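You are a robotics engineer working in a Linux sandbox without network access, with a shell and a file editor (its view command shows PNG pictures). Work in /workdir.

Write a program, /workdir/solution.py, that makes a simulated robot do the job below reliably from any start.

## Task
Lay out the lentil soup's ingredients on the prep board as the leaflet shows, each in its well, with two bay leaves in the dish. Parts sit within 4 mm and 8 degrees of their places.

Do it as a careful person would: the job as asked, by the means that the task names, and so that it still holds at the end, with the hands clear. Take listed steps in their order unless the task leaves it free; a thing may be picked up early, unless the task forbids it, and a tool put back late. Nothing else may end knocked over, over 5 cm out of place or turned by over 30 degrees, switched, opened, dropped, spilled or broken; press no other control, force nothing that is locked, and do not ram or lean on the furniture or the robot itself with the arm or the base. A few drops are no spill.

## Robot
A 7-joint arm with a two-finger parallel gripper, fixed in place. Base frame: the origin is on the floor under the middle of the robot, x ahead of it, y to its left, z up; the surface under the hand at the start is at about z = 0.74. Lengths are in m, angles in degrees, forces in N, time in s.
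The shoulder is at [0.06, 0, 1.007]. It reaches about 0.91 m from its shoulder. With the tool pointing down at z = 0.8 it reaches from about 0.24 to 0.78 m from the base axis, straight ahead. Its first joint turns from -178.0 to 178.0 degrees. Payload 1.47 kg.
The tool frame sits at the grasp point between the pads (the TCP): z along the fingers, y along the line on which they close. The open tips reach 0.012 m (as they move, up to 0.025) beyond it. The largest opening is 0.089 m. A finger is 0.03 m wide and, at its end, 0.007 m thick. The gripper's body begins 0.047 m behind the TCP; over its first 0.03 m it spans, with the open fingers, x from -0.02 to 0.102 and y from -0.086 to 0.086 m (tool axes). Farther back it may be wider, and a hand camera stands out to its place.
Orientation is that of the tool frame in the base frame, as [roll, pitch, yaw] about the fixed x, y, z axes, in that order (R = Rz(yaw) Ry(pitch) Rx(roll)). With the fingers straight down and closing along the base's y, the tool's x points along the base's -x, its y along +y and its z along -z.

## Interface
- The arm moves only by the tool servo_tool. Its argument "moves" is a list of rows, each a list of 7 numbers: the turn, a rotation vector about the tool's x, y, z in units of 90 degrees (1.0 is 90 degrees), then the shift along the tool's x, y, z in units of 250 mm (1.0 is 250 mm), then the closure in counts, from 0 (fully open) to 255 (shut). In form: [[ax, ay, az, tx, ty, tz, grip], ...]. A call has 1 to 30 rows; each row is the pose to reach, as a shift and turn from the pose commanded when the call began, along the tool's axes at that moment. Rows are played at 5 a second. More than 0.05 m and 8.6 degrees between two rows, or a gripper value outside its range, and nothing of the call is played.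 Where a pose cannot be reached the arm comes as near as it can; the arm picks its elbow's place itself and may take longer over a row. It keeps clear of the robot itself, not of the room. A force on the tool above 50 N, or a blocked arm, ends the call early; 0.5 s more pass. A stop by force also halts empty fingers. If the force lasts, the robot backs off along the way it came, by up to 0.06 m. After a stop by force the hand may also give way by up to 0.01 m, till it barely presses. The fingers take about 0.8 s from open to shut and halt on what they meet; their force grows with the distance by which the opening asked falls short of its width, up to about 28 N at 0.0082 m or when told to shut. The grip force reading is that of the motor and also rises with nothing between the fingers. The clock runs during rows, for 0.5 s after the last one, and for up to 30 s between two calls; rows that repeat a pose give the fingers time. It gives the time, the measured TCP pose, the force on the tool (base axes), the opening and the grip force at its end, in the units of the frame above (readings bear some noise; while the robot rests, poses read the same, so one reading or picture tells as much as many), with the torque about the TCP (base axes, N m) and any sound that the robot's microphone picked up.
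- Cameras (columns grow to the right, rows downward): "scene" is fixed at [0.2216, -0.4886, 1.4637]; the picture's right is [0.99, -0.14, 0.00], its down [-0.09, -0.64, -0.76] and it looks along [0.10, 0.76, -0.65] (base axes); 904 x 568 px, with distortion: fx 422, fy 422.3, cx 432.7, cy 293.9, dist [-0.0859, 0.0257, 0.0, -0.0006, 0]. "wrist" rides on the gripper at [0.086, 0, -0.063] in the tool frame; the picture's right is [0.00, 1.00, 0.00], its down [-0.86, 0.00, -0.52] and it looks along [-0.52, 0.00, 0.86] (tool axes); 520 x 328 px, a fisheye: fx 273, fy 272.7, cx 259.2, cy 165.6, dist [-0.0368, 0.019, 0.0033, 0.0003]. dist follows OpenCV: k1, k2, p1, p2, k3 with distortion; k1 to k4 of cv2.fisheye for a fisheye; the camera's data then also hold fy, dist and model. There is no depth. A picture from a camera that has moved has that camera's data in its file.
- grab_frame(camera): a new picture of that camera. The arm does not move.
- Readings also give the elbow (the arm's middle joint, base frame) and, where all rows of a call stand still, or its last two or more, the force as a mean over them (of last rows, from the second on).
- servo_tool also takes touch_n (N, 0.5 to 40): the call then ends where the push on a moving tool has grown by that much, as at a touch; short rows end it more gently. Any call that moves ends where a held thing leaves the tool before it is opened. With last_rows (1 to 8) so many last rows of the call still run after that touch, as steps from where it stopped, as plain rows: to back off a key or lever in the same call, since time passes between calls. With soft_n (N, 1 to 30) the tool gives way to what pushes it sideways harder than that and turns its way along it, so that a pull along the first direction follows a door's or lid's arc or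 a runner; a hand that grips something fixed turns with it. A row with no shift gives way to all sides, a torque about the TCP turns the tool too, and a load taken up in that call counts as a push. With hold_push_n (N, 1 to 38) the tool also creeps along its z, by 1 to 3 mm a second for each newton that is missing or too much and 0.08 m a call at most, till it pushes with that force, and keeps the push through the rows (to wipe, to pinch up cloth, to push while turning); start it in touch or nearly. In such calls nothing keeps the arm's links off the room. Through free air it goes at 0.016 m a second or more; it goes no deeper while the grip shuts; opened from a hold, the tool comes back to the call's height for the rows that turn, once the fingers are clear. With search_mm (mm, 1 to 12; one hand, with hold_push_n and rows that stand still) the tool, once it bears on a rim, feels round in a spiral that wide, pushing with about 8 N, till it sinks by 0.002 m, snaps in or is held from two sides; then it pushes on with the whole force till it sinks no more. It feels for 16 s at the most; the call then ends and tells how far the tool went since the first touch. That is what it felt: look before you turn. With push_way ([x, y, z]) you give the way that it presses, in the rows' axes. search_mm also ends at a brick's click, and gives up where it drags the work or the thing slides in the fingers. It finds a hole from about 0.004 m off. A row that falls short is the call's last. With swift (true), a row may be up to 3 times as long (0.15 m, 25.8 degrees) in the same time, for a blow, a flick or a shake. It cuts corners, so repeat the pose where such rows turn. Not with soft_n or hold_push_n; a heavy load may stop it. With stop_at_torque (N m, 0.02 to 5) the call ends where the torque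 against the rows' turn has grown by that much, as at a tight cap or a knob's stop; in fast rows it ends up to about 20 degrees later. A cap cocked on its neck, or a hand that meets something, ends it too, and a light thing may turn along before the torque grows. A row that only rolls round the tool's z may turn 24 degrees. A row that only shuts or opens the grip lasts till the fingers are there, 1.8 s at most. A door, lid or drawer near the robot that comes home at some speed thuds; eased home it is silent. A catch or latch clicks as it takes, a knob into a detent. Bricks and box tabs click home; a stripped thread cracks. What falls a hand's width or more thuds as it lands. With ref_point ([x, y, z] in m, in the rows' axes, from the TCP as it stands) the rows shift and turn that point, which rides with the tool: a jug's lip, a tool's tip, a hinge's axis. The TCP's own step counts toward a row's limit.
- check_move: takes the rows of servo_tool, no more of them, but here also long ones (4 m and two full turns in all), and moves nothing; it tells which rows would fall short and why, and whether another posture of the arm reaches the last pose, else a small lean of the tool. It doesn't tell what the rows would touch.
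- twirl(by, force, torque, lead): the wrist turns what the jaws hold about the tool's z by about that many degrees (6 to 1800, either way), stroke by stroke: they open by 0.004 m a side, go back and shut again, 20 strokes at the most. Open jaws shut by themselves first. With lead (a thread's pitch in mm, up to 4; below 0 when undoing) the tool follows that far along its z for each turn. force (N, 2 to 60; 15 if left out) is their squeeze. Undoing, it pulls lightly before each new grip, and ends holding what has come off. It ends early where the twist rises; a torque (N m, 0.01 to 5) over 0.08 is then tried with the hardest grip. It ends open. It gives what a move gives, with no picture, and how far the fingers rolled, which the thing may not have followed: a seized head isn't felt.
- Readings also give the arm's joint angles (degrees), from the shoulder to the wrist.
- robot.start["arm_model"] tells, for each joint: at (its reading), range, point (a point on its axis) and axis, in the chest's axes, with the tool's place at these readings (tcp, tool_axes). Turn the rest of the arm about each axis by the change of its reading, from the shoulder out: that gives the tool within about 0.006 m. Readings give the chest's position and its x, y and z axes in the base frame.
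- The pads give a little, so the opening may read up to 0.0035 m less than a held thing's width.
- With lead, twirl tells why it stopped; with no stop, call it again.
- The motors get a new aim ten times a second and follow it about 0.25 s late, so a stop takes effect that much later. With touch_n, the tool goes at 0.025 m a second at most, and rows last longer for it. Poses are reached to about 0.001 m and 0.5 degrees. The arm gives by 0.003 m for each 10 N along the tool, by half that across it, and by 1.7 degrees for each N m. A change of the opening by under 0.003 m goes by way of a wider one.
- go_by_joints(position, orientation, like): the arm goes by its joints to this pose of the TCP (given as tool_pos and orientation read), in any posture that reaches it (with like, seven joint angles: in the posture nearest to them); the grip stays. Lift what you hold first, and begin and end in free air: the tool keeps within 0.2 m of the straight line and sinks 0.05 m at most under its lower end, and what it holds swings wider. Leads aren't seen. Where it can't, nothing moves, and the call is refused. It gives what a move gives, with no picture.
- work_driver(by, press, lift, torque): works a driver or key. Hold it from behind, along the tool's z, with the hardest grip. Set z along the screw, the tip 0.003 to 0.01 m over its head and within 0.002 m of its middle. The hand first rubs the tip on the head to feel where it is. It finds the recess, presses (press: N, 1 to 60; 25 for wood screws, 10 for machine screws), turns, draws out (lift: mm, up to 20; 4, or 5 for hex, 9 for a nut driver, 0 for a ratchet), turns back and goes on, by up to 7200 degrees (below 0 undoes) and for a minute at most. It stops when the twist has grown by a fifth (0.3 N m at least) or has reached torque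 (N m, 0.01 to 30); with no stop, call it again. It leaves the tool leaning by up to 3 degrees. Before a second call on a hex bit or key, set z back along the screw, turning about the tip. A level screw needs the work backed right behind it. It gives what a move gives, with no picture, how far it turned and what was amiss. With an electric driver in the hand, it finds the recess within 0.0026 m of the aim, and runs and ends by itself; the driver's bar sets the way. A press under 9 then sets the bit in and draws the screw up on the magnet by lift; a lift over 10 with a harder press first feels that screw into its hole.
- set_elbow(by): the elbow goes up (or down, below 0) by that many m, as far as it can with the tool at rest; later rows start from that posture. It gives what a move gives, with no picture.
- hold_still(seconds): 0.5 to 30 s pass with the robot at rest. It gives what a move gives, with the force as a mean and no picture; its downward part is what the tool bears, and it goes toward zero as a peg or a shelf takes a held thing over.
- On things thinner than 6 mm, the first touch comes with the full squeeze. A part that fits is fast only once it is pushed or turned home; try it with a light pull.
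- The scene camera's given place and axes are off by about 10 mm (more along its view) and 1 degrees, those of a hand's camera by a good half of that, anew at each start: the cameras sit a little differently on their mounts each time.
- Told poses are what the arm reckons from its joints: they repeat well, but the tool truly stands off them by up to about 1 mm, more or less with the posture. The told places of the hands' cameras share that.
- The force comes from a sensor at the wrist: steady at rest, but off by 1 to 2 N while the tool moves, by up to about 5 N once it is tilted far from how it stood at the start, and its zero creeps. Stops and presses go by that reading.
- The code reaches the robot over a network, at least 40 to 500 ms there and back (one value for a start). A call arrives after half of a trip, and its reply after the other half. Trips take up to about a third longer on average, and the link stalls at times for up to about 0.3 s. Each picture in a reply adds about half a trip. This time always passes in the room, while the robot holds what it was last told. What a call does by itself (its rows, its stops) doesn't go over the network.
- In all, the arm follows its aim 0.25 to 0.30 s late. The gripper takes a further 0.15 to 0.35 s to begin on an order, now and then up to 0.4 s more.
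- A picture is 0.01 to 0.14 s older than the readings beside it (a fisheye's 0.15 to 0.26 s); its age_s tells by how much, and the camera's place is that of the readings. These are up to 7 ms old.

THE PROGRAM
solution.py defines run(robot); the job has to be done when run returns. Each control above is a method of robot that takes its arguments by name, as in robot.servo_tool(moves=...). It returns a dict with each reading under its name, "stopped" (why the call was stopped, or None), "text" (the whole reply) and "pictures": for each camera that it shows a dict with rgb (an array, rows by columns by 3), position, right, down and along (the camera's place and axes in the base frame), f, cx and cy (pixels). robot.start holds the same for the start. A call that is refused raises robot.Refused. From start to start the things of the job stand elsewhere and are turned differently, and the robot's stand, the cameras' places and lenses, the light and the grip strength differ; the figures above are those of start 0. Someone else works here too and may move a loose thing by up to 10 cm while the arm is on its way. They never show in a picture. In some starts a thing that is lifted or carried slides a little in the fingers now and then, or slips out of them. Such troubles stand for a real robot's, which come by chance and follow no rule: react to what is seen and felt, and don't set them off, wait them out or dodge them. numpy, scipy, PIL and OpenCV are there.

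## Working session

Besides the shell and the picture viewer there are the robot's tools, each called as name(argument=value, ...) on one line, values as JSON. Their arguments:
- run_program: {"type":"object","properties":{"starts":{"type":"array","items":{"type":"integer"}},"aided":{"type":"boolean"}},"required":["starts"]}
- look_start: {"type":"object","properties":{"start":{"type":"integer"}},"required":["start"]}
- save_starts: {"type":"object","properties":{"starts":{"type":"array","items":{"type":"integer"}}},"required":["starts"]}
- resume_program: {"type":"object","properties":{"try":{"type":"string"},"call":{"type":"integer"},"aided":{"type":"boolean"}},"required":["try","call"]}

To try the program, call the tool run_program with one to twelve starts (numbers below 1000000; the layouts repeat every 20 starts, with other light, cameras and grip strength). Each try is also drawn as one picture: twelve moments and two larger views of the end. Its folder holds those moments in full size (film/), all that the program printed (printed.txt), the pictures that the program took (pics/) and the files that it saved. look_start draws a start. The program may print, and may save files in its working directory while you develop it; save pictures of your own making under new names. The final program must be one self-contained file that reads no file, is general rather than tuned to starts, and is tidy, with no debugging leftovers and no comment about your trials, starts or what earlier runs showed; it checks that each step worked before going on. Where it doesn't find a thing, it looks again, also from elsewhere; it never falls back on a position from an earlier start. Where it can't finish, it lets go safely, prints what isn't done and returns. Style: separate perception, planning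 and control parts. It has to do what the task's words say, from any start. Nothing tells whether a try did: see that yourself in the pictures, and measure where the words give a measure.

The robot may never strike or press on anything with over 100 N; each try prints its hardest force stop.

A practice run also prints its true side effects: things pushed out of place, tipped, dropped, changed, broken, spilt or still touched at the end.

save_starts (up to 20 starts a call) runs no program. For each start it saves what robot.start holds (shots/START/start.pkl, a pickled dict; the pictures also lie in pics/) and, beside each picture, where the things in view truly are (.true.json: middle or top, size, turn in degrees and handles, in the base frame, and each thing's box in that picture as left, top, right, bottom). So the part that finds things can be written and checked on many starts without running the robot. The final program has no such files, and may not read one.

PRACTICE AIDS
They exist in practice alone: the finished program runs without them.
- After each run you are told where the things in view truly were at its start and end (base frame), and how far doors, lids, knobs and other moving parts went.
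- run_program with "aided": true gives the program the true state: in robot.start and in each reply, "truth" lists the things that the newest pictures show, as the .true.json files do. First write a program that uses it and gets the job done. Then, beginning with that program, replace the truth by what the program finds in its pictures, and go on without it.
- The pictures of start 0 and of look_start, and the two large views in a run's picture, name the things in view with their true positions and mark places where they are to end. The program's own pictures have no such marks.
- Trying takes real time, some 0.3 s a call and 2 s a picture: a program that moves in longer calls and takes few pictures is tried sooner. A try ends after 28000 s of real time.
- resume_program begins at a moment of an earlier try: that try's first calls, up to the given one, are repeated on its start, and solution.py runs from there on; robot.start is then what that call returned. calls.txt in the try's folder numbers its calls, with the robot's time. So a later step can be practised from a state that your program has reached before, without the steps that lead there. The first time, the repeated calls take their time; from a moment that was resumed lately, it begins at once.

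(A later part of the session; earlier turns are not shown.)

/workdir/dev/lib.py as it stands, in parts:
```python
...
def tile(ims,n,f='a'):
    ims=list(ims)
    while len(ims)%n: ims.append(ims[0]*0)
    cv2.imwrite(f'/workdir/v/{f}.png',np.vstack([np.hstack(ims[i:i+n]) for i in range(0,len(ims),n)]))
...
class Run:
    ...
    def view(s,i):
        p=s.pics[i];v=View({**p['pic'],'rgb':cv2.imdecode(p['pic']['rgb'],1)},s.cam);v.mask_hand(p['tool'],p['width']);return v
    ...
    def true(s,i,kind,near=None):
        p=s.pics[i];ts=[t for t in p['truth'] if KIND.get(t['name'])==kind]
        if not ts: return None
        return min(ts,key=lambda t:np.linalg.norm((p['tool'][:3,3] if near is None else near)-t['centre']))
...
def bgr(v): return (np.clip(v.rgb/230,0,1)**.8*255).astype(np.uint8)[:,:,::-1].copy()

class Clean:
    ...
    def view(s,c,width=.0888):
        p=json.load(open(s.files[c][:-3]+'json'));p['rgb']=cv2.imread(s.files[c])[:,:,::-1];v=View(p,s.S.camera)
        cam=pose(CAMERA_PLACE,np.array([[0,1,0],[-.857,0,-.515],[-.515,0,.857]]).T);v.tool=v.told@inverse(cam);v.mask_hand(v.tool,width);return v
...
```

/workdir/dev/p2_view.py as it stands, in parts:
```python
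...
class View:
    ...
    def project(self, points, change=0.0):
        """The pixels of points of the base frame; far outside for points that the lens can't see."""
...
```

```bash
cd /workdir/runs; grep -n -B12 -A14 "46.4 17.7" 024_start54/log.txt | cut -c1-190; cat /workdir/dev/x9.py; sed -n 1,200p /workdir/dev/dev_tail.py | cut -c1-260
```

```text
96- 320.3 DROP tomato (-163.7 2.9 34.6 y0 t0)
97- 321.6     grip 55.3 -> 55.7 0.1 N
98- 324.1     grip 47.2 -> 48.0 0.3 N
99- 324.1 TROUBLE in set_down dropped on purpose
100- 325.6     grip 72.0 -> 71.7 0.1 N
101- 335.4     examine #34 tomato [0.61, 0.61, 0.62] (-163.7 2.7 21.0 y-1 t0) TRUE(-163.9 2.9 21.7 y1 t0)
102- 335.4     sits False [102.4   0.    0.2]
103- 335.4     plan lean 0/0 roll 124/106 tip 13.0 spare 0.231 target (-62.0 0.0 9.5 y-30 t0)
104- 339.7     follow #35 tomato 0.59 (-164.1 3.1 20.6 y-1 t0) TRUE(-163.9 2.9 21.7 y1 t0)
105- 339.7     plan lean 0/0 roll 124/106 tip 13.0 spare 0.230 target (-62.0 0.0 9.5 y-30 t0)
106- 344.8     feel short 0.7 F [-0.8, -0.5, 0.2] w 0.0717
107- 346.1     inhand #36 q0.59 [ 0.3 -0.3 -0.7] [ 0. -0. -0.] (-164.5 3.0 21.6 y-1 t0) TRUE(-163.9 2.9 21.7 y1 t0)
108: 348.6     grip 47.2 -> 46.4 17.7 N
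109- 348.6 TROUBLE in take the grip is wrong
110- 349.5     grip 56.4 -> 56.0 0.0 N
111- 359.0     examine #38 tomato [0.64, 0.65, 0.65] (-164.2 3.7 20.9 y4 t0) TRUE(-164.6 3.6 21.7 y0 t0)
112- 359.0     sits False [1.029e+02 0.000e+00 1.000e-01]
113- 359.0     plan lean 0/0 roll 19/16 tip 13.0 spare 0.230 target (-62.0 0.0 9.5 y-10 t0)
114- 362.9     follow #39 tomato 0.60 (-164.1 2.9 20.4 y4 t0) TRUE(-164.6 3.6 21.7 y0 t0)
115- 362.9     plan lean 0/0 roll 19/16 tip 13.0 spare 0.231 target (-62.0 0.0 9.5 y-10 t0)
116- 368.2     feel short 0.6 F [-0.6, -0.4, 0.3] w 0.072
117- 368.2     inhand #40 q0.62 [ 0.5  0.1 -1.2] [-0.  0.  0.] (-163.9 2.9 21.4 y4 t0) TRUE(-164.6 3.6 21.7 y0 t0)
118- 370.0     grip 47.2 -> 48.6 4.4 N
119- 376.7     inhand #41 q0.50 [ 0.4 -0.1 -1.4] [ 0. -0. -0.] (-62.0 1.0 37.2 y-10 t0) TRUE(-62.0 1.7 36.5 y-13 t0)
120- 383.1     feel short 2.6 F [-1.3, -0.3, 0.3] w 0.0486
121- 384.4     grip 60.6 -> 60.5 0.0 N
122- 393.8     examine #43 tomato [0.7, 0.72, 0.72] (-61.7 0.5 9.2 y-10 t0) TRUE(-62.1 0.3 9.5 y-13 t0)

import os
START = int(os.getcwd().split('start')[-1]) if 'start' in os.getcwd() else -1
_rng = np.random.default_rng(START); DEV['cap'] = 1250; DROPS = collections.Counter()
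_carry = Job.carry
def _drop_carry(self, tool, extra=0.0):
    name = self.load.thing.name
    if DROPS[name] <= 0 or extra: return _carry(self, tool, extra)
    DROPS[name] -= 1; a = self.arm
    *stations, end = self.planner.route(a.tool, tool, a.width, self.load)
    a.go(stations[0], step=0.008)
    n = int(_rng.uniform(0.1, 1.0) * len(stations)) + 1
    a.go(*stations[:n], step=0.02, touch_n=4)
    log('DROP', name, rel(a.tool @ self.load.grip)); o = a.opening
    a.grip(a.width + 0.006); a.reading = a.robot.hold_still(seconds=0.5); a.grip(o if o > 0 else 0.0)
    raise Trouble('dropped on purpose')
Job.carry = _drop_carry
def only(j, names):
    parts = j.scene.parts; j.scene.parts = [t for t in parts if t.name in names]
    return parts
def sweeps(j, things):
    for _ in range(3):
        j.touched = False
        for t in things: j.lay_out(t)
        if not j.touched: break
def flat_trials(j):
    a, S = j.arm, j.scene; leaf = S.leaves[0]; j.lay_out(S.dish); j.find_leaves()
    m = j.approach(leaf); j.take(leaf, m)
    spot = apply(S.board, (0.255, -0.075, -0.02 + 0.034))
    j.carry(shifted(pose(leaf.middle) @ pose(rotation=S.board[:3, :3] @ turn(EY * -12) @ S.board[:3, :3].T) @ pose(-leaf.middle) @ m.pick, spot - leaf.middle)); j.release(0.02)
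    def state():
        j.look(); x = min([x for x in DEV['truth'] if x['name'] == 'fresh bay leaf'], key=lambda x: np.linalg.norm(a.tool[:3, 3] - x['centre']) + (x['tilt'] > 70 and x['centre'][2] < 0.79 and x['centre'][2] > 0.785)); return x
    trials = list(itertools.product((0, 1, 2), (19.3, 18.0, 16.5))) + [(1, 18.7), (2, 18.7), (1.5, 17.3)]
    for k in _rng.permutation(len(trials)):
        press, opening = trials[k]; x = state()
        P = pose([*x['centre'][:2], S.board[2, 3] - 0.02 + tip_reach(0.0205) + 0.006], hand_rotation(x['yaw']))
        if abs(wrist_roll(P)) > 100: P = P @ pose(yaw=180)
        a.opening = 0.0305; a.go(shifted(P, EZ * 0.02)); a.go_exactly(P); a.press_down(0.012, press * MM); f = a.reading['wrist_force'][2]; z = a.tool[2, 3]
        a.close_slowly(0.0245, a.tool) if START % 2 else None
        a.grip(opening * MM); w, g = a.width, a.reading['grip_force']; T = a.tool
        s = a.play(a.rows([shifted(T, EZ * 0.03)], 0.008)) or a.play(a.rows([shifted(T, EZ * 0.03 + EY * 0.05), shifted(T, EZ * 0.03)], 0.02))
        y = state(); log('TRIAL press', press, 'open', opening, 'F %.1f z %.1f w %.1f g %.1f' % (f, (z - P[2, 3]) * 1000, w * 1000, g), '| after w %.1f g %.1f' % (a.width * 1000, a.reading['grip_force']), 'lifted %.1f' % ((y['centre'][2] - x['centre'][2]) * 1000), 'tilt', x['tilt'], y['tilt'], 'in tool', np.round(apply(inverse(a.tool), y['centre']) * 1000, 1), s and s[:50])
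        a.go(shifted(T, EZ * (0.003 + press * MM)), step=0.01); a.grip(0.0305); a.go(shifted(T, EZ * 0.06))
def scrambles(j):
    S = j.scene; sweeps(j, [S.dish] + S.leaves)
    for k in range(5):
        leaf = S.leaves[k % 2]; big = (25, 45, 80)[k % 3]
        j.slide(leaf, leaf.place @ pose([*_rng.normal(size=2) * 0.005, 0], yaw=_rng.choice([-1, 1]) * big)); log('SCRAMBLED')
        sweeps(j, S.leaves); log('RESULT', [true_of(l, l.middle) for l in S.leaves])
def experiment(robot):
    j = Job(robot); j.survey(j.find_board()); S = j.scene
    DROPS.update(['onion'] * (START % 3) + ['tomato'] * 2 * (START % 3 == 0))
    things = [t for t in S.parts if t.name in ('jar', 'tomato', 'onion')]
    faults = [j.lay_out(t) for t in things]
    for t, f in zip(things, faults):
        if f: j.lay_out(t)
    j.look_down(0)


# ---- development logging ----
import pickle, traceback, time
LOG = open('log.txt', 'w'); PICS = []; DEV = {'job': None, 'truth': {}, 'tag': '', 'cur': None}
KINDS_T = {'lentil jar':'jar','salad tomato':'tomato','pearl onion':'onion','baby potato':'potato','squash quarter':'squash','sausage link':'sausage','herb dish':'dish','fresh bay leaf':'leaf','cumin tin':'cumin','coriander tin':'coriander','oregano tin':'oreg
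def log(*a):
    j = DEV['job']; print('%6.1f' % (j.arm.reading['clock'] if j else 0), *a, file=LOG, flush=True)
def rel(P):
    Q = inverse(DEV['job'].scene.board) @ P
    return '(%.1f %.1f %.1f y%.0f t%.0f)' % (*Q[:3, 3] * 1000, bearing(Q[:3, 0]), angle_between(Q[:3, 2], EZ))
def true_of(thing, near):
    ts = [t for t in DEV['truth'] if KINDS_T.get(t['name']) == thing.kind]
    if not ts: return ''
    t = min(ts, key=lambda t: np.linalg.norm(near - t['centre'])); B = DEV['job'].scene.board
    c = np.array(t['centre']) - EZ * .0045 * (thing.kind == 'onion')
    return 'TRUE(%.1f %.1f %.1f y%.0f t%.0f)' % (*apply(inverse(B), c) * 1000, wrap(t['yaw'] - bearing(B[:3, 0])), t['tilt'])
def patch(cls, name, after=None, before=None):
    f = getattr(cls, name)
    def g(self, *a, **k):
        if before: before(self, *a, **k)
        old = DEV['tag']
        if cls is Job and name != 'look': DEV['tag'] = name
        try: r = f(self, *a, **k)
        except Trouble as t:
            if not getattr(t, 'seen', 0): t.seen = 1; log('TROUBLE in', name, t)
            raise
        finally: DEV['tag'] = old
        if after: after(self, r, *a, **k)
        return r
    setattr(cls, name, g)
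def _picture(self, camera):
    f = self.robot.grab_frame(camera=camera); DEV['truth'] = f.get('truth') or []
    j = DEV['job']; p = f['pictures'][camera]
    if camera == 'wrist':
        PICS.append(dict(tag=DEV['tag'], pic={**p, 'rgb': cv2.imencode('.png', p['rgb'])[1]}, tool=self.tool, width=self.width, truth=DEV['truth'], cur=DEV['cur'], clock=self.reading['clock'],
                         places={t.name: t.place for t in j.scene.things}, load=j.load and j.load.grip, joints=self.reading['joint angles']))
        if self.reading['clock'] > DEV.get('cap', 1700): raise RuntimeError('practice time cap')
    return p
Arm.picture = _picture
def _play(self, r, tools, *a, **k):
    o = self.reading
    if r and ('as was asked' not in r or k.get('touch_n') != 3) or o.get('heard'): log('    stop:', r and r[:70], o.get('heard'), k, 'F', o['wrist_force'])
    if 'search_mm' in k: log('    search:', o['text'][-300:].replace('\n', ' | '))
patch(Arm, 'play', _play)
patch(Arm, 'feel', lambda s, r, *a: log('    feel short %.1f' % (r * 1000), 'F', s.reading['wrist_force'], 'w', s.width))
patch(Arm, 'go_exactly', lambda s, r, T: gap(s.tool, T)[0] > .0007 and log('    residual', gap(s.tool, T)))
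patch(Arm, 'grip', lambda s, r, w: log('    grip %.1f -> %.1f' % (w * 1000, s.width * 1000), s.reading['grip_force'], 'N'))
_examine = Scene.examine
def examine(s, thing, views, needed=LIKELY):
    got = []
    ff, fr = s.fit_freely, s.fit_at_rest
    s.fit_freely = lambda *a: (got.append(ff(*a)), got[-1])[1]
    s.fit_at_rest = lambda *a: (got.append(fr(*a)), got[-1])[1]
    r = _examine(s, thing, views, needed); del s.fit_freely, s.fit_at_rest
    log('    examine #%d' % (len(PICS) - 1), thing.name, [round(float(f.quality), 2) for f in got], rel(thing.place) if r else 'NO ' + rel(best_fit(got).place if got else thing.place), true_of(thing, thing.middle), *([rel(l.place) + true_of(l, l.middle) for l 
    return r
Scene.examine = examine
_follow = Scene.follow
def follow(s, thing, view):
    got = []; fr = s.fit_at_rest
    s.fit_at_rest = lambda *a: (got.append(fr(*a)), got[-1])[1]
    r = _follow(s, thing, view); del s.fit_at_rest
    log('    follow #%d' % (len(PICS) - 1), thing.name, '%.2f' % got[0].quality, rel(thing.place) if r else 'NO ' + rel(got[0].place), true_of(thing, thing.middle))
    return r
Scene.follow = follow
patch(Scene, 'search', lambda s, r, thing, views: log('    search #%d' % (len(PICS) - 1), thing.name, [round(float(f.quality), 2) for f in r[:3]], rel(r[0].place) if r else '', true_of(thing, r[0].place[:3, 3]) if r else ''))
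patch(Scene, 'search_rack', lambda s, r, thing, views: log('    rack #%d' % (len(PICS) - 1), thing.name, rel(thing.place) + true_of(thing, thing.middle) if r else 'NO'))
def _inhand(s, r, thing, view, tool, grip):
    d = r.place @ inverse(grip)
    log('    inhand #%d q%.2f' % (len(PICS) - 1, r.quality), np.round((r.place[:3, 3] - grip[:3, 3]) * 1000, 1), np.round(turn_vector(d[:3, :3])), rel(tool @ r.place), true_of(thing, tool[:3, 3]))
patch(Scene, 'in_hand', _inhand)
patch(Scene, 'calibrate', lambda s, r, v: log('board', np.round(s.board[:3, 3], 4), round(bearing(s.board[:3, 0]), 2), 'cam', np.round(s.camera.error * [1e3, 1e3, 1e3, 1, 1, 1], 2), s.camera.grey, r))
patch(Scene, 'board_in', lambda s, r, v: np.linalg.norm(r[:3, 3] - s.board[:3, 3]) > .0006 and log('    local board', rel(r)))
patch(Scene, 'gone', lambda s, r, *a: r and log('    GONE', [t.name for t in r]))
def _move(s, r, thing, tool):
    if r is None: return log('    NO PLAN')
    drop = s.scene.board @ r.target @ inverse(r.grip); tip = apply(inverse(r.grip), EZ * tip_reach(r.hold.width * MM))
    log('    plan lean %.0f/%.0f roll %.0f/%.0f tip %.1f spare %.3f' % (angle_between(r.pick[:3, 2], -EZ), angle_between(drop[:3, 2], -EZ), wrist_roll(r.pick), wrist_roll(drop), (tip[2] - thing.shape.low[2]) * 1000, s.reach.spare(r.pick)), 'target', rel(s.scen
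patch(Planner, 'move', _move)
def _start(s, thing): DEV['cur'] = thing.name; log('==', thing.name)
patch(Job, 'lay_out', lambda s, r, thing: log('  done' if r is None else '  FAILED ' + r), _start)
patch(Job, 'sits', lambda s, r, thing, views: log('    sits', r, np.round(np.multiply(s.scene.misfit(thing, s.scene.board), (1000, 1, 1)), 1)))
for _n in ('find', 'survey', 'approach', 'take', 'aim', 'set_down', 'let_go', 'find_leaves', 'find_board', 'carry'): patch(Job, _n)
patch(Job, 'slide', before=lambda s, leaf, target: log('    SLIDE', leaf.name, rel(leaf.place), '->', rel(target)))
_init = Job.__init__
def _jinit(self, robot): _init(self, robot); DEV['job'] = self
Job.__init__ = _jinit
_run = run
def run(robot):
    try: globals().get('experiment', _run)(robot)
    except Exception: log(traceback.format_exc()); print(traceback.format_exc()[-600:])
    j = DEV['job']
    for t in DEV['truth']:
        if t['name'] in KINDS_T: log('END', t['name'], np.round(apply(inverse(j.scene.board), t['centre']) * 1000, 1), round(wrap(t['yaw'] - bearing(j.scene.board[:3, 0]))), t['tilt'])
    pickle.dump(dict(pics=PICS, board=j.scene.board, error=j.scene.camera.error, grey=j.scene.camera.grey), open('log.pkl', 'wb'))

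def _go(self, *stations, **k):
    try: return _go0(self, *stations, **k)
    except Trouble as t:
        if 'fell short' in str(t): log('    SHORT', np.round(stations[-1][:3, 3], 3), np.round(turn_vector(stations[-1][:3, :3] @ FINGERS_DOWN)), 'gap', np.round(gap(self.tool, stations[-1]), 3), self.reading['joint angles'], self.reading['text'][:300].replace
        raise
_go0 = Arm.go; Arm.go = _go
patch(Scene, 'move_board', before=lambda s, b: log('    BOARD MOVED', rel(b)))
patch(Scene, 'measure_roll', lambda s, r, thing, views: log('    roll', thing.roll, rel(thing.place), true_of(thing, thing.middle)))
patch(Arm, 'swing', lambda s, r, *a: log('    swung', s.reading['joint angles']), lambda s, *a: log('    SWING from', s.reading['joint angles']))
```

```bash
cd /workdir; cat > solution.py <<'EOF'
import numpy as np
def show(tag, r):
    print(tag, r["tool_pos"][2], r["gripper_width"], r["grip_force"], r["wrist_force"], r["stopped"], r["clock"])
def C(w): return 255 * (1 - w / 88.8)
def run(robot):
    show("start", robot.start)
    z = robot.start["tool_pos"][2]
    for want in (0.7951, 0.7945, 0.7962, 0.7975):
        for name, calls in (("rows", [[68.9, 65.8, 62.7, 59.6, 56.5, 53.4, 50.3, 47.2, 47.2, 47.2, 47.2]]), ("two", [[56], [47.2]]), ("three", [[56], [51], [47.2]])):
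            r = robot.servo_tool(moves=[[0, 0, 0, 0, 0, 0, C(72)]])
            r = robot.servo_tool(moves=[[0, 0, 0, 0, 0, (r["tool_pos"][2] - want) / 0.25, C(72)]] * 3)
            for rows in calls:
                r = robot.servo_tool(moves=[[0, 0, 0, 0, 0, 0, C(w)] for w in rows])
            show(name, r)
            show("   hold", robot.hold_still(seconds=1))
    r = robot.servo_tool(moves=[[0, 0, 0, 0, 0, 0, C(72)]])
EOF
```

```text
(no output)
```

resume_program(try="030_start78", call=77, aided=true)

```text
start 78: the program ran to its end; ended at 312 s after 61 calls; force stops 0; side effects: none; picture: runs/034_start78/film.png
truly, at the start (base frame, m): prep board middle [0.528, 0.222, 0.762], turned -45.0 degrees; sausage link middle [0.199, 0.452, 0.766], turned 41.0 degrees; squash quarter middle [0.415, 0.491, 0.772], turned -37.0 degrees; baby potato middle [0.219, 0.374, 0.772], turned 25.0 degrees; baby potato middle [0.293, 0.334, 0.772], turned 60.0 degrees; pearl onion middle [0.323, 0.568, 0.778], turned -25.0 degrees; salad tomato middle [0.323, 0.434, 0.774], turned -45.0 degrees; lentil jar middle [0.786, 0.119, 0.795], turned -45.0 degrees; oregano tin middle [0.829, -0.036, 0.771], turned -45.0 degrees; cumin tin middle [0.712, 0.059, 0.771], turned -45.0 degrees; coriander tin middle [0.853, 0.059, 0.771], turned -45.0 degrees; herb dish middle [0.643, -0.034, 0.766], turned -45.0 degrees; fresh bay leaf middle [0.736, -0.15, 0.787], turned -50.0 degrees; slate board middle [0.528, 0.222, 0.759], turned -45.0 degrees
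truly, at the end (base frame, m): prep board middle [0.528, 0.222, 0.762], turned -45.0 degrees; sausage link middle [0.199, 0.452, 0.766], turned 41.0 degrees; squash quarter middle [0.415, 0.491, 0.772], turned -37.0 degrees; baby potato middle [0.219, 0.374, 0.772], turned 25.0 degrees; baby potato middle [0.293, 0.334, 0.772], turned 60.0 degrees; pearl onion middle [0.323, 0.568, 0.778], turned -25.0 degrees; salad tomato middle [0.486, 0.263, 0.782], turned -51.0 degrees; lentil jar middle [0.491, 0.375, 0.803], turned -45.0 degrees; oregano tin middle [0.829, -0.036, 0.771], turned -45.0 degrees; cumin tin middle [0.712, 0.059, 0.771], turned -45.0 degrees; coriander tin middle [0.853, 0.059, 0.771], turned -45.0 degrees; herb dish middle [0.643, -0.034, 0.766], turned -45.0 degrees; slate board middle [0.528, 0.222, 0.759], turned -45.0 degrees; recipe leaflet middle [0.76, 0.418, 0.873], turned -46.0 degrees; paprika tin middle [0.772, 0.013, 0.771], turned -45.0 degrees
start 0.7951 0.0725 0.0 [-0.1, -0.1, 0.2] None 211.0
rows 0.7948 0.048 0.9 [0.1, -0.1, 0.2] stopped in row 11: the held thing left the tool; the commanded pose is now the measured one 217.1
   hold 0.7948 0.048 0.0 [0.3, 0.3, 0.4] None 218.8
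two 0.7948 0.0475 1.4 [-0.1, 0.0, 0.3] None 224.5
   hold 0.7948 0.0475 1.0 [0.0, 0.1, 0.0] None 226.2
three 0.7952 0.048 2.6 [-0.1, 0.0, 0.0] None 233.8
   hold 0.7953 0.0475 1.1 [0.1, -0.1, 0.0] None 235.6
rows 0.7949 0.048 0.9 [0.0, 0.0, 1.0] None 241.8
   hold 0.7949 0.048 1.1 [0.1, 0.3, 1.2] None 243.5
two 0.7952 0.0475 1.1 [-0.5, -1.0, 2.1] stopped in row 1: the held thing left the tool; the commanded pose is now the measured one 250.4
   hold 0.7951 0.048 1.1 [0.4, 0.2, 2.4] None 252.1
three 0.7951 0.048 0.3 [-0.3, -0.3, 2.5] None 259.6
   hold 0.7951 0.048 0.5 [-0.3, 0.0, 2.7] None 261.4
rows 0.7965 0.048 0.1 [-0.1, -0.4, 0.1] None 267.5
   hold 0.7965 0.048 0.7 [0.2, -0.1, 0.1] None 269.2
two 0.7966 0.0475 0.8 [0.4, -0.4, 0.2] None 275.0
   hold 0.7966 0.0475 1.8 [0.3, -0.6, 0.5] None 276.7
three 0.7957 0.0493 1.7 [0.2, -0.4, -0.1] None 284.2
   hold 0.7958 0.0475 0.8 [0.4, -0.5, 0.2] None 285.9
rows 0.7976 0.0475 0.7 [0.0, -0.1, 0.3] None 292.5
   hold 0.7976 0.0475 0.6 [0.2, 0.1, 0.1] None 294.2
two 0.7977 0.048 0.5 [-0.2, -0.1, -0.1] None 299.6
   hold 0.7977 0.048 1.0 [0.1, 0.0, -0.1] None 301.3
three 0.7969 0.048 0.4 [0.2, -0.2, 0.0] None 308.9
   hold 0.7969 0.048 0.5 [0.3, 0.0, -0.1] None 310.6
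```

```bash
cd /workdir/runs; grep -H -A2 "grip 47.2 ->" 0[12]*/log.txt 030*/log.txt | grep -B1 -A1 "grip 57.2" | cut -c1-120; echo; grep -H "grip 47.2 ->" 0[12]*/log.txt 030*/log.txt | awk '{print $(NF-1), $(NF-2)}' | sort -n | tr '\n' ';'; echo; grep -h "grip 4[5-9]\.[0-9] ->" 00*/log.txt | awk '{print $3, $5, $6}' | sort | uniq -c | head -60
```

```text
013_start27/log.txt: 726.3     grip 47.2 -> 48.4 3.4 N
013_start27/log.txt- 727.3     grip 57.2 -> 57.2 0.1 N
013_start27/log.txt- 728.6     grip 46.7 -> 48.0 5.1 N
--
013_start28/log.txt:1321.8     grip 47.2 -> 48.3 3.3 N
013_start28/log.txt-1323.0     grip 57.2 -> 57.3 0.0 N
013_start28/log.txt-1324.2     grip 46.7 -> 48.0 5.1 N
--
016_start27/log.txt: 265.4     grip 47.2 -> 48.8 3.0 N
016_start27/log.txt- 266.4     grip 57.2 -> 57.6 0.0 N
016_start27/log.txt- 267.7     grip 46.6 -> 48.4 3.9 N
--
016_start35/log.txt: 275.9     grip 47.2 -> 49.0 3.4 N
016_start35/log.txt- 277.2     grip 57.2 -> 57.1 0.1 N
016_start35/log.txt- 278.2     grip 46.7 -> 48.3 4.8 N
--
026_start70/log.txt: 354.8     grip 47.2 -> 48.8 2.9 N
026_start70/log.txt- 356.1     grip 57.2 -> 57.7 0.1 N
026_start70/log.txt- 357.3     grip 46.6 -> 48.4 4.3 N

0.0 47.5;0.0 47.5;0.1 46.8;0.1 47.3;0.1 47.6;0.1 47.6;0.1 47.7;0.1 48.0;0.3 48.0;0.4 47.2;0.8 48.0;1.0 48.0;1.1 47.9;1.6 47.7;2.0 47.6;2.5 48.1;2.9 48.8;3.0 48.8;3.3 48.3;3.4 48.4;3.4 49.0;3.5 48.8;3.5 49.1;3.5 49.3;3.7 49.2;3.7 49.6;3.8 48.6;3.8 49.0;3.9 49.1;3.9 49.2;4.0 48.7;4.0 48.7;4.0 49.2;4.0 49.5;4.1 48.8;4.1 49.2;4.2 49.1;4.2 49.1;4.2 49.1;4.2 49.2;4.2 49.2;4.2 49.6;4.3 48.8;4.3 49.6;4.4 48.6;4.4 48.8;4.4 49.2;4.4 49.3;4.5 48.8;4.5 49.1;4.5 49.2;4.5 49.2;4.5 49.2;4.5 49.2;4.6 48.4;4.6 49.2;4.6 49.2;4.6 49.3;4.6 49.3;4.7 49.1;4.7 49.2;4.7 49.3;4.7 49.6;4.8 49.0;4.9 49.1;4.9 49.1;4.9 49.2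;4.9 49.2;4.9 49.2;4.9 49.3;4.9 49.7;5.0 49.2;5.0 49.2;5.0 49.3;5.1 49.3;5.2 48.8;5.2 49.7;5.3 49.1;5.3 49.1;5.4 48.9;5.4 49.1;5.5 49.1;5.8 49.7;5.9 49.2;6.0 48.8;6.0 48.8;6.0 49.5;6.6 49.0;17.7 46.4;22.4 46.7;24.2 46.7;
```

```bash
cd /workdir/runs; grep -H -B2 -E "grip 47.2 -> (47.9 1.1|47.7 1.6|47.6 2.0|48.1 2.5|48.0 0.8|47.2 0.4)" 0[12]*/log.txt 030*/log.txt | cut -c1-150; cd /workdir; cat > solution.py <<'EOF'
import numpy as np
def show(tag, r):
    print(tag, r["tool_pos"][2], r["gripper_width"], r["grip_force"], r["wrist_force"], r["stopped"], r["clock"])
def C(w): return 255 * (1 - w / 88.8)
def run(robot):
    show("start", robot.start)
    for want, w in ((0.7976, 48.4), (0.7965, 48.4), (0.7951, 48.4), (0.7976, 47.8), (0.7965, 47.8), (0.7951, 47.8), (0.7976, 47.2), (0.7976, 46.6), (0.7976, 46.0), (0.7976, 45.4), (0.7976, 44.8), (0.7976, 44.2)):
        r = robot.servo_tool(moves=[[0, 0, 0, 0, 0, 0, C(72)]])
        r = robot.servo_tool(moves=[[0, 0, 0, 0, 0, (r["tool_pos"][2] - want) / 0.25, C(72)]] * 3)
        show(w, robot.servo_tool(moves=[[0, 0, 0, 0, 0, 0, C(w)]]))
        show("   hold", robot.hold_still(seconds=1))
    r = robot.servo_tool(moves=[[0, 0, 0, 0, 0, 0, C(72)]])
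EOF
```

```text
013_start30/log.txt- 568.8     local board (-0.7 -0.1 0.3 y0 t0)
013_start30/log.txt- 576.1     feel short 2.8 F [0.3, 0.2, -0.6] w 0.0372
013_start30/log.txt: 577.5     grip 47.2 -> 47.2 0.4 N
--
024_start53/log.txt- 335.4 DROP tomato (-120.8 -0.4 32.8 y-0 t0)
024_start53/log.txt- 336.6     grip 55.2 -> 55.7 0.2 N
024_start53/log.txt: 338.9     grip 47.2 -> 48.0 0.8 N
--
024_start58/log.txt- 340.7 DROP tomato (-76.7 -11.2 33.6 y-0 t0)
024_start58/log.txt- 342.0     grip 55.2 -> 55.4 0.1 N
024_start58/log.txt: 344.6     grip 47.2 -> 47.9 1.1 N
--
026_start69/log.txt- 154.1 DROP tomato (-149.5 1.3 33.6 y-0 t0)
026_start69/log.txt- 155.5     grip 55.3 -> 56.0 0.3 N
026_start69/log.txt: 158.1     grip 47.2 -> 47.6 2.0 N
--
026_start71/log.txt- 213.2 DROP tomato (-131.3 -23.7 33.1 y0 t0)
026_start71/log.txt- 214.7     grip 55.7 -> 55.9 0.2 N
026_start71/log.txt: 217.5     grip 47.2 -> 48.1 2.5 N
--
026_start72/log.txt- 178.0 DROP tomato (-91.1 -19.8 33.5 y-13 t0)
026_start72/log.txt- 179.3     grip 55.2 -> 54.9 0.2 N
026_start72/log.txt: 182.0     grip 47.2 -> 47.7 1.6 N
```

resume_program(try="030_start78", call=77, aided=true)

```text
start 78: the program ran to its end; ended at 288 s after 49 calls; force stops 0; side effects: none; picture: runs/035_start78/film.png
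truly, at the start (base frame, m): prep board middle [0.528, 0.222, 0.762], turned -45.0 degrees; sausage link middle [0.199, 0.452, 0.766], turned 41.0 degrees; squash quarter middle [0.415, 0.491, 0.772], turned -37.0 degrees; baby potato middle [0.219, 0.374, 0.772], turned 25.0 degrees; baby potato middle [0.293, 0.334, 0.772], turned 60.0 degrees; pearl onion middle [0.323, 0.568, 0.778], turned -25.0 degrees; salad tomato middle [0.323, 0.434, 0.774], turned -45.0 degrees; lentil jar middle [0.786, 0.119, 0.795], turned -45.0 degrees; oregano tin middle [0.829, -0.036, 0.771], turned -45.0 degrees; cumin tin middle [0.712, 0.059, 0.771], turned -45.0 degrees; coriander tin middle [0.853, 0.059, 0.771], turned -45.0 degrees; herb dish middle [0.643, -0.034, 0.766], turned -45.0 degrees; fresh bay leaf middle [0.736, -0.15, 0.787], turned -50.0 degrees; slate board middle [0.528, 0.222, 0.759], turned -45.0 degrees
truly, at the end (base frame, m): prep board middle [0.528, 0.222, 0.762], turned -45.0 degrees; sausage link middle [0.199, 0.452, 0.766], turned 41.0 degrees; squash quarter middle [0.415, 0.491, 0.772], turned -37.0 degrees; baby potato middle [0.219, 0.374, 0.772], turned 25.0 degrees; baby potato middle [0.293, 0.334, 0.772], turned 60.0 degrees; pearl onion middle [0.323, 0.568, 0.778], turned -25.0 degrees; salad tomato middle [0.487, 0.263, 0.782], turned -52.0 degrees; lentil jar middle [0.491, 0.375, 0.803], turned -45.0 degrees; oregano tin middle [0.829, -0.036, 0.771], turned -45.0 degrees; cumin tin middle [0.712, 0.059, 0.771], turned -45.0 degrees; coriander tin middle [0.853, 0.059, 0.771], turned -45.0 degrees; herb dish middle [0.643, -0.034, 0.766], turned -45.0 degrees; slate board middle [0.528, 0.222, 0.759], turned -45.0 degrees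; recipe leaflet middle [0.76, 0.418, 0.873], turned -46.0 degrees; paprika tin middle [0.772, 0.013, 0.771], turned -45.0 degrees
start 0.7951 0.0725 0.0 [-0.1, -0.1, 0.2] None 211.0
48.4 0.7976 0.0495 3.1 [-0.1, -0.4, 0.8] None 215.2
   hold 0.7976 0.0495 3.4 [0.0, -0.2, 1.0] None 216.9
48.4 0.7968 0.0495 3.7 [-0.1, -0.1, 0.4] None 221.4
   hold 0.7968 0.0495 3.7 [0.1, 0.0, 0.6] None 223.2
48.4 0.7952 0.0493 3.5 [-0.3, -0.1, 0.6] None 227.4
   hold 0.7952 0.0495 2.9 [-0.1, -0.1, 1.0] None 229.2
47.8 0.7968 0.0488 0.8 [0.1, -0.2, -0.3] stopped in row 1: the held thing left the tool; the commanded pose is now the measured one 234.4
   hold 0.7968 0.0485 0.8 [0.0, -0.3, -0.1] None 236.1
47.8 0.7969 0.048 1.4 [0.3, -0.2, 0.1] None 240.7
   hold 0.7969 0.048 1.6 [0.5, -0.3, 0.4] None 242.4
47.8 0.796 0.0485 1.2 [0.0, -0.2, 0.1] None 247.0
   hold 0.796 0.0485 1.4 [0.1, -0.1, 0.2] None 248.7
47.2 0.7977 0.048 1.3 [0.3, -0.2, 0.1] stopped in row 1: the held thing left the tool; the commanded pose is now the measured one 254.0
   hold 0.7977 0.0475 1.2 [0.2, -0.5, 0.1] None 255.8
46.6 0.7976 0.0473 2.2 [-0.1, -0.1, 0.5] None 260.3
   hold 0.7976 0.0475 1.5 [0.2, -0.1, 0.4] None 262.1
46.0 0.7979 0.0467 3.8 [-0.2, -0.3, 0.4] None 266.8
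   hold 0.7979 0.0467 3.5 [0.1, -0.3, 0.6] None 268.5
45.4 0.7985 0.0467 3.3 [0.2, 0.0, 0.7] None 272.9
   hold 0.7985 0.0467 3.0 [0.3, 0.0, 0.8] None 274.6
44.8 0.7975 0.046 6.5 [0.1, -0.5, 0.7] None 278.6
   hold 0.7976 0.0465 3.8 [0.4, -0.2, 0.5] None 280.3
44.2 0.797 0.0465 4.4 [0.2, -0.2, -0.1] None 284.8
   hold 0.797 0.0465 4.3 [0.2, -0.2, -0.1] None 286.5
```

```bash
cd /workdir/runs; grep -E "onion|DROP|sits" 030_start80/log.txt | cut -c1-170; echo; grep -E "onion|DROP|sits" 030_start77/log.txt | cut -c1-170; cat /workdir/dev/lib.py; cat /workdir/dev/t35.py
```

```text
  28.7     search #4 onion [0.88, 0.22, 0.15] (-390.7 99.9 1.2 y0 t0) TRUE(-390.2 98.4 1.5 y20 t0)
 124.4     sits True [1.1 0.  0.3]
 170.0     sits True [0.5 0.  0. ]
 170.0 == onion
 177.8     follow #17 onion 0.91 (-390.5 99.3 1.4 y20 t0) TRUE(-390.2 98.4 1.5 y20 t0)
 197.8 DROP onion (-193.3 8.3 33.7 y4 t0)
 215.5     examine #20 onion [0.11] NO (-165.0 -12.2 19.7 y-10 t25) TRUE(-249.4 -11.1 -3.5 y-133 t132)
 215.5     search #20 onion [0.65, 0.41, 0.15] (-246.6 -7.9 1.6 y-0 t0) TRUE(-249.4 -11.1 -3.5 y-133 t132)
 228.7     examine #22 onion [0.63] NO (-133.9 2.2 -15.7 y76 t62) TRUE(-249.4 -11.1 -3.5 y-133 t132)
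 238.5     examine #24 onion [0.73] (-249.7 -9.3 1.3 y-151 t48) TRUE(-249.4 -11.1 -3.5 y-133 t132)
 238.5     sits False [115.4 144.7  47.6]
 244.2     follow #25 onion 0.63 (-249.8 -9.2 1.2 y-149 t47) TRUE(-249.4 -11.1 -3.5 y-133 t132)
 258.2 DROP onion (-238.8 -13.1 31.2 y-175 t44)
 275.1     examine #28 onion [0.65] (-252.2 -20.2 0.8 y-116 t35) TRUE(-252.2 -21.0 -2.5 y-141 t134)
 275.1     sits False [119.3 106.3  35.5]
 280.3     follow #29 onion 0.70 (-252.1 -20.6 0.5 y-106 t36) TRUE(-252.2 -21.0 -2.5 y-141 t134)
 320.3     examine #33 onion [0.75] (-132.4 4.6 12.2 y126 t23) TRUE(-132.7 3.9 9.3 y-38 t155)
 320.3     sits False [  5.9 123.9  23.2]
 325.3     follow #34 onion 0.65 (-132.5 4.5 12.2 y126 t23) TRUE(-132.7 3.9 9.3 y-38 t155)
 361.6     examine #38 onion [0.82, 0.8, 0.8] (-136.4 -0.8 12.2 y110 t0) TRUE(-136.9 -1.8 9.3 y-54 t180)
 361.6     sits False [3.1e+00 1.1e+02 1.0e-01]
 367.4     follow #39 onion 0.76 (-136.7 -0.1 12.8 y110 t0) TRUE(-136.9 -1.8 9.3 y-54 t180)
 405.1     examine #43 onion [0.86, 0.81, 0.83] (-135.5 -0.0 11.9 y-4 t0) TRUE(-135.5 -0.3 9.3 y-163 t180)
 405.1     sits True [2.5 4.1 0.1]
 411.9 END pearl onion [-135.5   -0.3   13.8] -163 180

  27.9     search #4 onion [0.88, 0.23, 0.22] (-389.8 99.9 1.2 y-0 t0) TRUE(-389.8 100.3 1.8 y20 t0)
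 116.6     sits True [1.2 0.1 0.4]
 156.7     sits True [1.4 0.  0. ]
 156.7 == onion
 164.9     follow #17 onion 0.91 (-389.6 99.9 0.9 y20 t0) TRUE(-389.8 100.3 1.8 y20 t0)
 185.8 DROP onion (-183.3 -3.0 50.7 y3 t0)
 200.2     examine #20 onion [0.12] NO (-163.9 -1.9 19.9 y81 t28) TRUE(-244.0 5.8 -3.3 y-179 t132)
 200.2     search #20 onion [0.53, 0.46, 0.12] (-240.6 3.9 1.5 y0 t0) TRUE(-244.0 5.8 -3.3 y-179 t132)
 210.6     examine #22 onion [0.64] NO (-136.1 -2.4 -19.5 y-34 t62) TRUE(-244.0 5.8 -3.3 y-179 t132)
 218.1     examine #24 onion [0.47] NO (-243.2 2.2 1.5 y0 t84) TRUE(-244.0 5.8 -3.3 y-179 t132)
 225.4     examine #26 onion [0.76] (-243.6 4.4 0.8 y27 t45) TRUE(-244.0 5.8 -3.3 y-179 t132)
 225.4     sits False [109.1  16.7  45.1]
 230.5     follow #27 onion 0.80 (-244.2 4.2 -0.1 y33 t45) TRUE(-244.0 5.8 -3.3 y-179 t132)
 232.9     follow #28 onion 0.83 (-244.7 4.6 -0.4 y37 t45) TRUE(-244.0 5.8 -3.3 y-179 t132)
 247.0 DROP onion (-183.0 -21.6 35.2 y8 t21)
 261.2     examine #31 onion [0.09] NO (-167.5 -7.7 19.6 y-33 t45) TRUE(-248.9 -2.0 -0.3 y-33 t47)
 261.2     search #31 onion [0.85, 0.66, 0.29] (-249.2 -2.7 1.7 y-0 t0) TRUE(-248.9 -2.0 -0.3 y-33 t47)
 270.9     examine #33 onion [0.81] NO (-137.3 -1.4 -19.8 y67 t72) TRUE(-248.9 -2.0 -0.3 y-33 t47)
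 279.8     examine #35 onion [0.87] (-251.3 -4.0 1.3 y-35 t52) TRUE(-248.9 -2.0 -0.3 y-33 t47)
 279.8     sits False [116.7  19.4  52.1]
 286.4     follow #36 onion 0.87 (-251.5 -3.7 1.0 y-31 t52) TRUE(-248.9 -2.0 -0.3 y-33 t47)
 293.1     follow #37 onion 0.61 (-251.8 -3.5 1.0 y-31 t52) TRUE(-248.9 -2.0 -0.3 y-33 t47)
 325.7     examine #41 onion [0.86, 0.85, 0.84] (-134.7 2.4 8.7 y-4 t0) TRUE(-134.4 3.8 9.8 y-3 t0)
 325.7     sits True [2.5 4.  0.1]
 331.8 END pearl onion [-134.4    3.8   14.3] -3 0
from scipy import ndimage
from scipy.interpolate import CubicSpline
import contextlib,functools,collections,itertools,pickle,glob,time,sys,json,os
for _f in ['p0_geom.py','p1_models.py','p1_shapes.py','p2_view.py','p2_fit.py','p2_marks.py','p2_scene.py','p3_plan.py','p3_moves.py','p4_control.py']: exec(compile(open('/workdir/dev/'+_f).read(),_f,'exec'))
np.set_printoptions(suppress=True,precision=4,linewidth=200)
LOGS=sorted(glob.glob('/workdir/runs/009*/log.pkl')+glob.glob('/workdir/runs/010*/log.pkl'))
def load(f): return pickle.load(open(f,'rb'))
def toolof(l): return tool_pose({'tool_pos':l[2],'orientation':l[3]})
def tile(ims,n,f='a'):
    ims=list(ims)
    while len(ims)%n: ims.append(ims[0]*0)
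    cv2.imwrite(f'/workdir/v/{f}.png',np.vstack([np.hstack(ims[i:i+n]) for i in range(0,len(ims),n)]))
def viewof(l,E):
    v=View(l[1],E); v.mask_hand(toolof(l),l[5] if len(l)>5 else .0888); return v
KIND={'lentil jar':'jar','salad tomato':'tomato','pearl onion':'onion','baby potato':'potato','squash quarter':'squash','sausage link':'sausage','herb dish':'dish','fresh bay leaf':'leaf','cumin tin':'cumin','coriander tin':'coriander','oregano tin':'oregano','paprika tin':'paprika'}
def truepose(t,B):
    k=KIND[t['name']];c=np.array(t['centre'],float)
    if k=='onion': c[2]-=.0045
    if k=='leaf' and t['tilt']>60: return pose(c,B[:3,:3]@turn(EY*-t['tilt']))
    return pose(c,yaw=t['yaw'])
def crop(v,pix,ok,n=220,text=''):
    c=(pix.min(0)+pix.max(0))/2;s=n/(np.ptp(pix,axis=0).max()*1.25+6)
    im=cv2.warpAffine(v.rgb,np.array([[s,0,n/2-s*c[0]],[0,s,n/2-s*c[1]]]),(n,n),flags=cv2.INTER_CUBIC);im=(np.clip(im/230,0,1)**.8*255).astype(np.uint8)[:,:,::-1].copy()
    for p,o in zip((pix-c)*s+n/2,ok): cv2.circle(im,tuple(np.round(p).astype(int)),1,(0,255,0) if o else (255,0,255),-1)
    cv2.putText(im,text,(2,12),0,.4,(0,255,255))
    return im

def learn_grey(v,B):
    g=level_grid(np.zeros(3),(.22,.165),.004).reshape(-1,3);px=v.project(apply(B,g[box_distance(g,BOARD_HALF)>.015]-EZ*.02))
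    v.camera.grey=np.median(sample(v.rgb,px)[sample(v.usable,px)>.99],0)
def hider(B):
    def hidden(p,eye):
        q=apply(inverse(B),p[:,None]+unit(eye-p)[:,None]*np.array([.002,.004,.007,.011,.016,.024])[:,None])
        return np.any(q[...,2]<ground_height(q)-.001,1)
    return hidden
def dataset(f):
    L=load(f);B,E=load('/workdir/dev/cals.pkl')[f];learn_grey(viewof(L[0],E),B);return L,B,E
def show(sh,P,v,hid,text='',n=200):
    T=trace_shape(sh,P,v,2,hid);px=np.vstack([t.pixels for t in T])
    return crop(v,px,np.concatenate([t.support() for t in T]),n,text) if len(px)>3 else np.zeros((n,n,3),np.uint8)

class Run:
    def __init__(s,name):
        s.d=load(f'/workdir/runs/{name}/log.pkl');s.pics=s.d['pics'];s.board=s.d['board'];s.cam=Camera();s.cam.error=s.d['error'];s.cam.grey=s.d['grey']
    def view(s,i):
        p=s.pics[i];v=View({**p['pic'],'rgb':cv2.imdecode(p['pic']['rgb'],1)},s.cam);v.mask_hand(p['tool'],p['width']);return v
    def scene(s,i):
        S=Scene();S.board=s.board;S.camera=s.cam
        for t in S.things: t.place=s.pics[i]['places'][t.name]
        return S
    def true(s,i,kind,near=None):
        p=s.pics[i];ts=[t for t in p['truth'] if KIND.get(t['name'])==kind]
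        if not ts: return None
        return min(ts,key=lambda t:np.linalg.norm((p['tool'][:3,3] if near is None else near)-t['centre']))
def named(S,n): return [t for t in S.things if t.name==n][0]
def bgr(v): return (np.clip(v.rgb/230,0,1)**.8*255).astype(np.uint8)[:,:,::-1].copy()

class Clean:
    """Pictures of a run without the dev log, by call number."""
    def __init__(s,name):
        d='/workdir/runs/'+name;calls=[int(l.split()[0]) for l in open(d+'/calls.txt') if 'grab_frame' in l]
        s.files=dict(zip(calls,[p for p in sorted(glob.glob(d+'/pics/*.png')) if not p.split('/')[-1].startswith('000')]))
        s.S=S=Scene();w=[c for c in calls if 'wrist' in s.files[c]][:3];v=[s.view(c) for c in w]
        S.spot_board(v[0],pose([.53,.222,.772],yaw=-45));S.calibrate(v)
    def view(s,c,width=.0888):
        p=json.load(open(s.files[c][:-3]+'json'));p['rgb']=cv2.imread(s.files[c])[:,:,::-1];v=View(p,s.S.camera)
        cam=pose(CAMERA_PLACE,np.array([[0,1,0],[-.857,0,-.515],[-.515,0,.857]]).T);v.tool=v.told@inverse(cam);v.mask_hand(v.tool,width);return v
def rel(S,P):
    Q=inverse(S.board)@P
    return '(%.1f %.1f %.1f y%.0f t%.0f)'%(*Q[:3,3]*1000,bearing(Q[:3,0]),angle_between(Q[:3,2],EZ))
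from lib import *
import re
new=dict(globals())
old={};exec("from scipy import ndimage",old)
for _f in ['p0_geom.py','p1_models.py','p1_shapes.py','p2_view.py','p2_fit.py','p2_marks.py','p2_scene.py','p3_plan.py']: exec(open('/workdir/dev/old4/'+_f).read(),old)
res=[]
for d in sorted(glob.glob('/workdir/runs/'+sys.argv[1])):
    n=os.path.basename(d)
    if not os.path.exists(d+'/log.pkl'): continue
    ex=re.findall(r'examine #(\d+) ('+(sys.argv[2] if len(sys.argv)>2 else 'tomato|onion|first potato|second potato')+r') \[.*?\] (NO )?\((\S+) (\S+) (\S+) y(\S+) t(\d+)\) TRUE\((\S+) (\S+) (\S+) y(\S+) t(\d+)',open(d+'/log.txt').read())
    r=Run(n)
    for i,name,no,*g in ex:
        i=int(i);g=np.array(g,float);S=r.scene(i);t=named(S,name)
        if t.place is None or np.linalg.norm(apply(inverse(S.board),t.middle)[:2]*1000-g[5:7])>30: continue
        t0=time.time();ok=S.examine(t,[r.view(i-1),r.view(i)]);Q=inverse(S.board)@t.place
        tt=lambda x:abs(x-g[9]) if g[9]>8 else max(x-g[9],0)
        e0=(bool(no),np.hypot(*(g[:2]-g[5:7])),tt(g[4]));e1=(not ok,np.hypot(*(Q[:2,3]*1000-g[5:7])),tt(t.tilt));res.append([*e0,*e1,time.time()-t0])
        if e0[0] or e1[0] or max(e0[1],e1[1])>3.5 or max(e0[2],e1[2])>8: print(n[-2:],i,name,'old',no,g[:5],'new',ok,rel(S,t.place),'true',g[5:],flush=True)
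res=np.array(res);print(len(res),res.mean(0).round(2),np.median(res,0).round(2))
```

```bash
cd /workdir/dev; cat > t48.py <<'EOF'
from lib import *
ims=[]
for n,idx in (('030_start80',(23,24,27,28,32,33,37,38,42,43)),('030_start77',(25,26,34,35,40,41)),('030_start79',None),('030_start83',None)):
    r=Run(n)
    if idx is None:
        import re
        idx=[int(i)+d for i in re.findall(r'examine #(\d+) onion \[[^\]]*\] \(',open('/workdir/runs/'+n+'/log.txt').read()) for d in (-1,0)]
    for i in idx:
        v=r.view(i);t=r.true(i,'onion')
        if t is None: continue
        c=np.array(t['centre']);px=v.project(c[None])[0];s=v.focal[0]/np.linalg.norm(v.eye-c);k=250/(0.075*s)
        im=cv2.warpAffine(bgr(v),np.array([[k,0,125-k*px[0]],[0,k,125-k*px[1]]]),(250,250),flags=cv2.INTER_CUBIC)
        cv2.putText(im,'%s #%d t%d'%(n[-2:],i,t['tilt']),(2,12),0,.45,(0,255,255));ims.append(im)
tile(ims,6,'onions')
EOF
python3 t48.py
```

```text
(no output)
```

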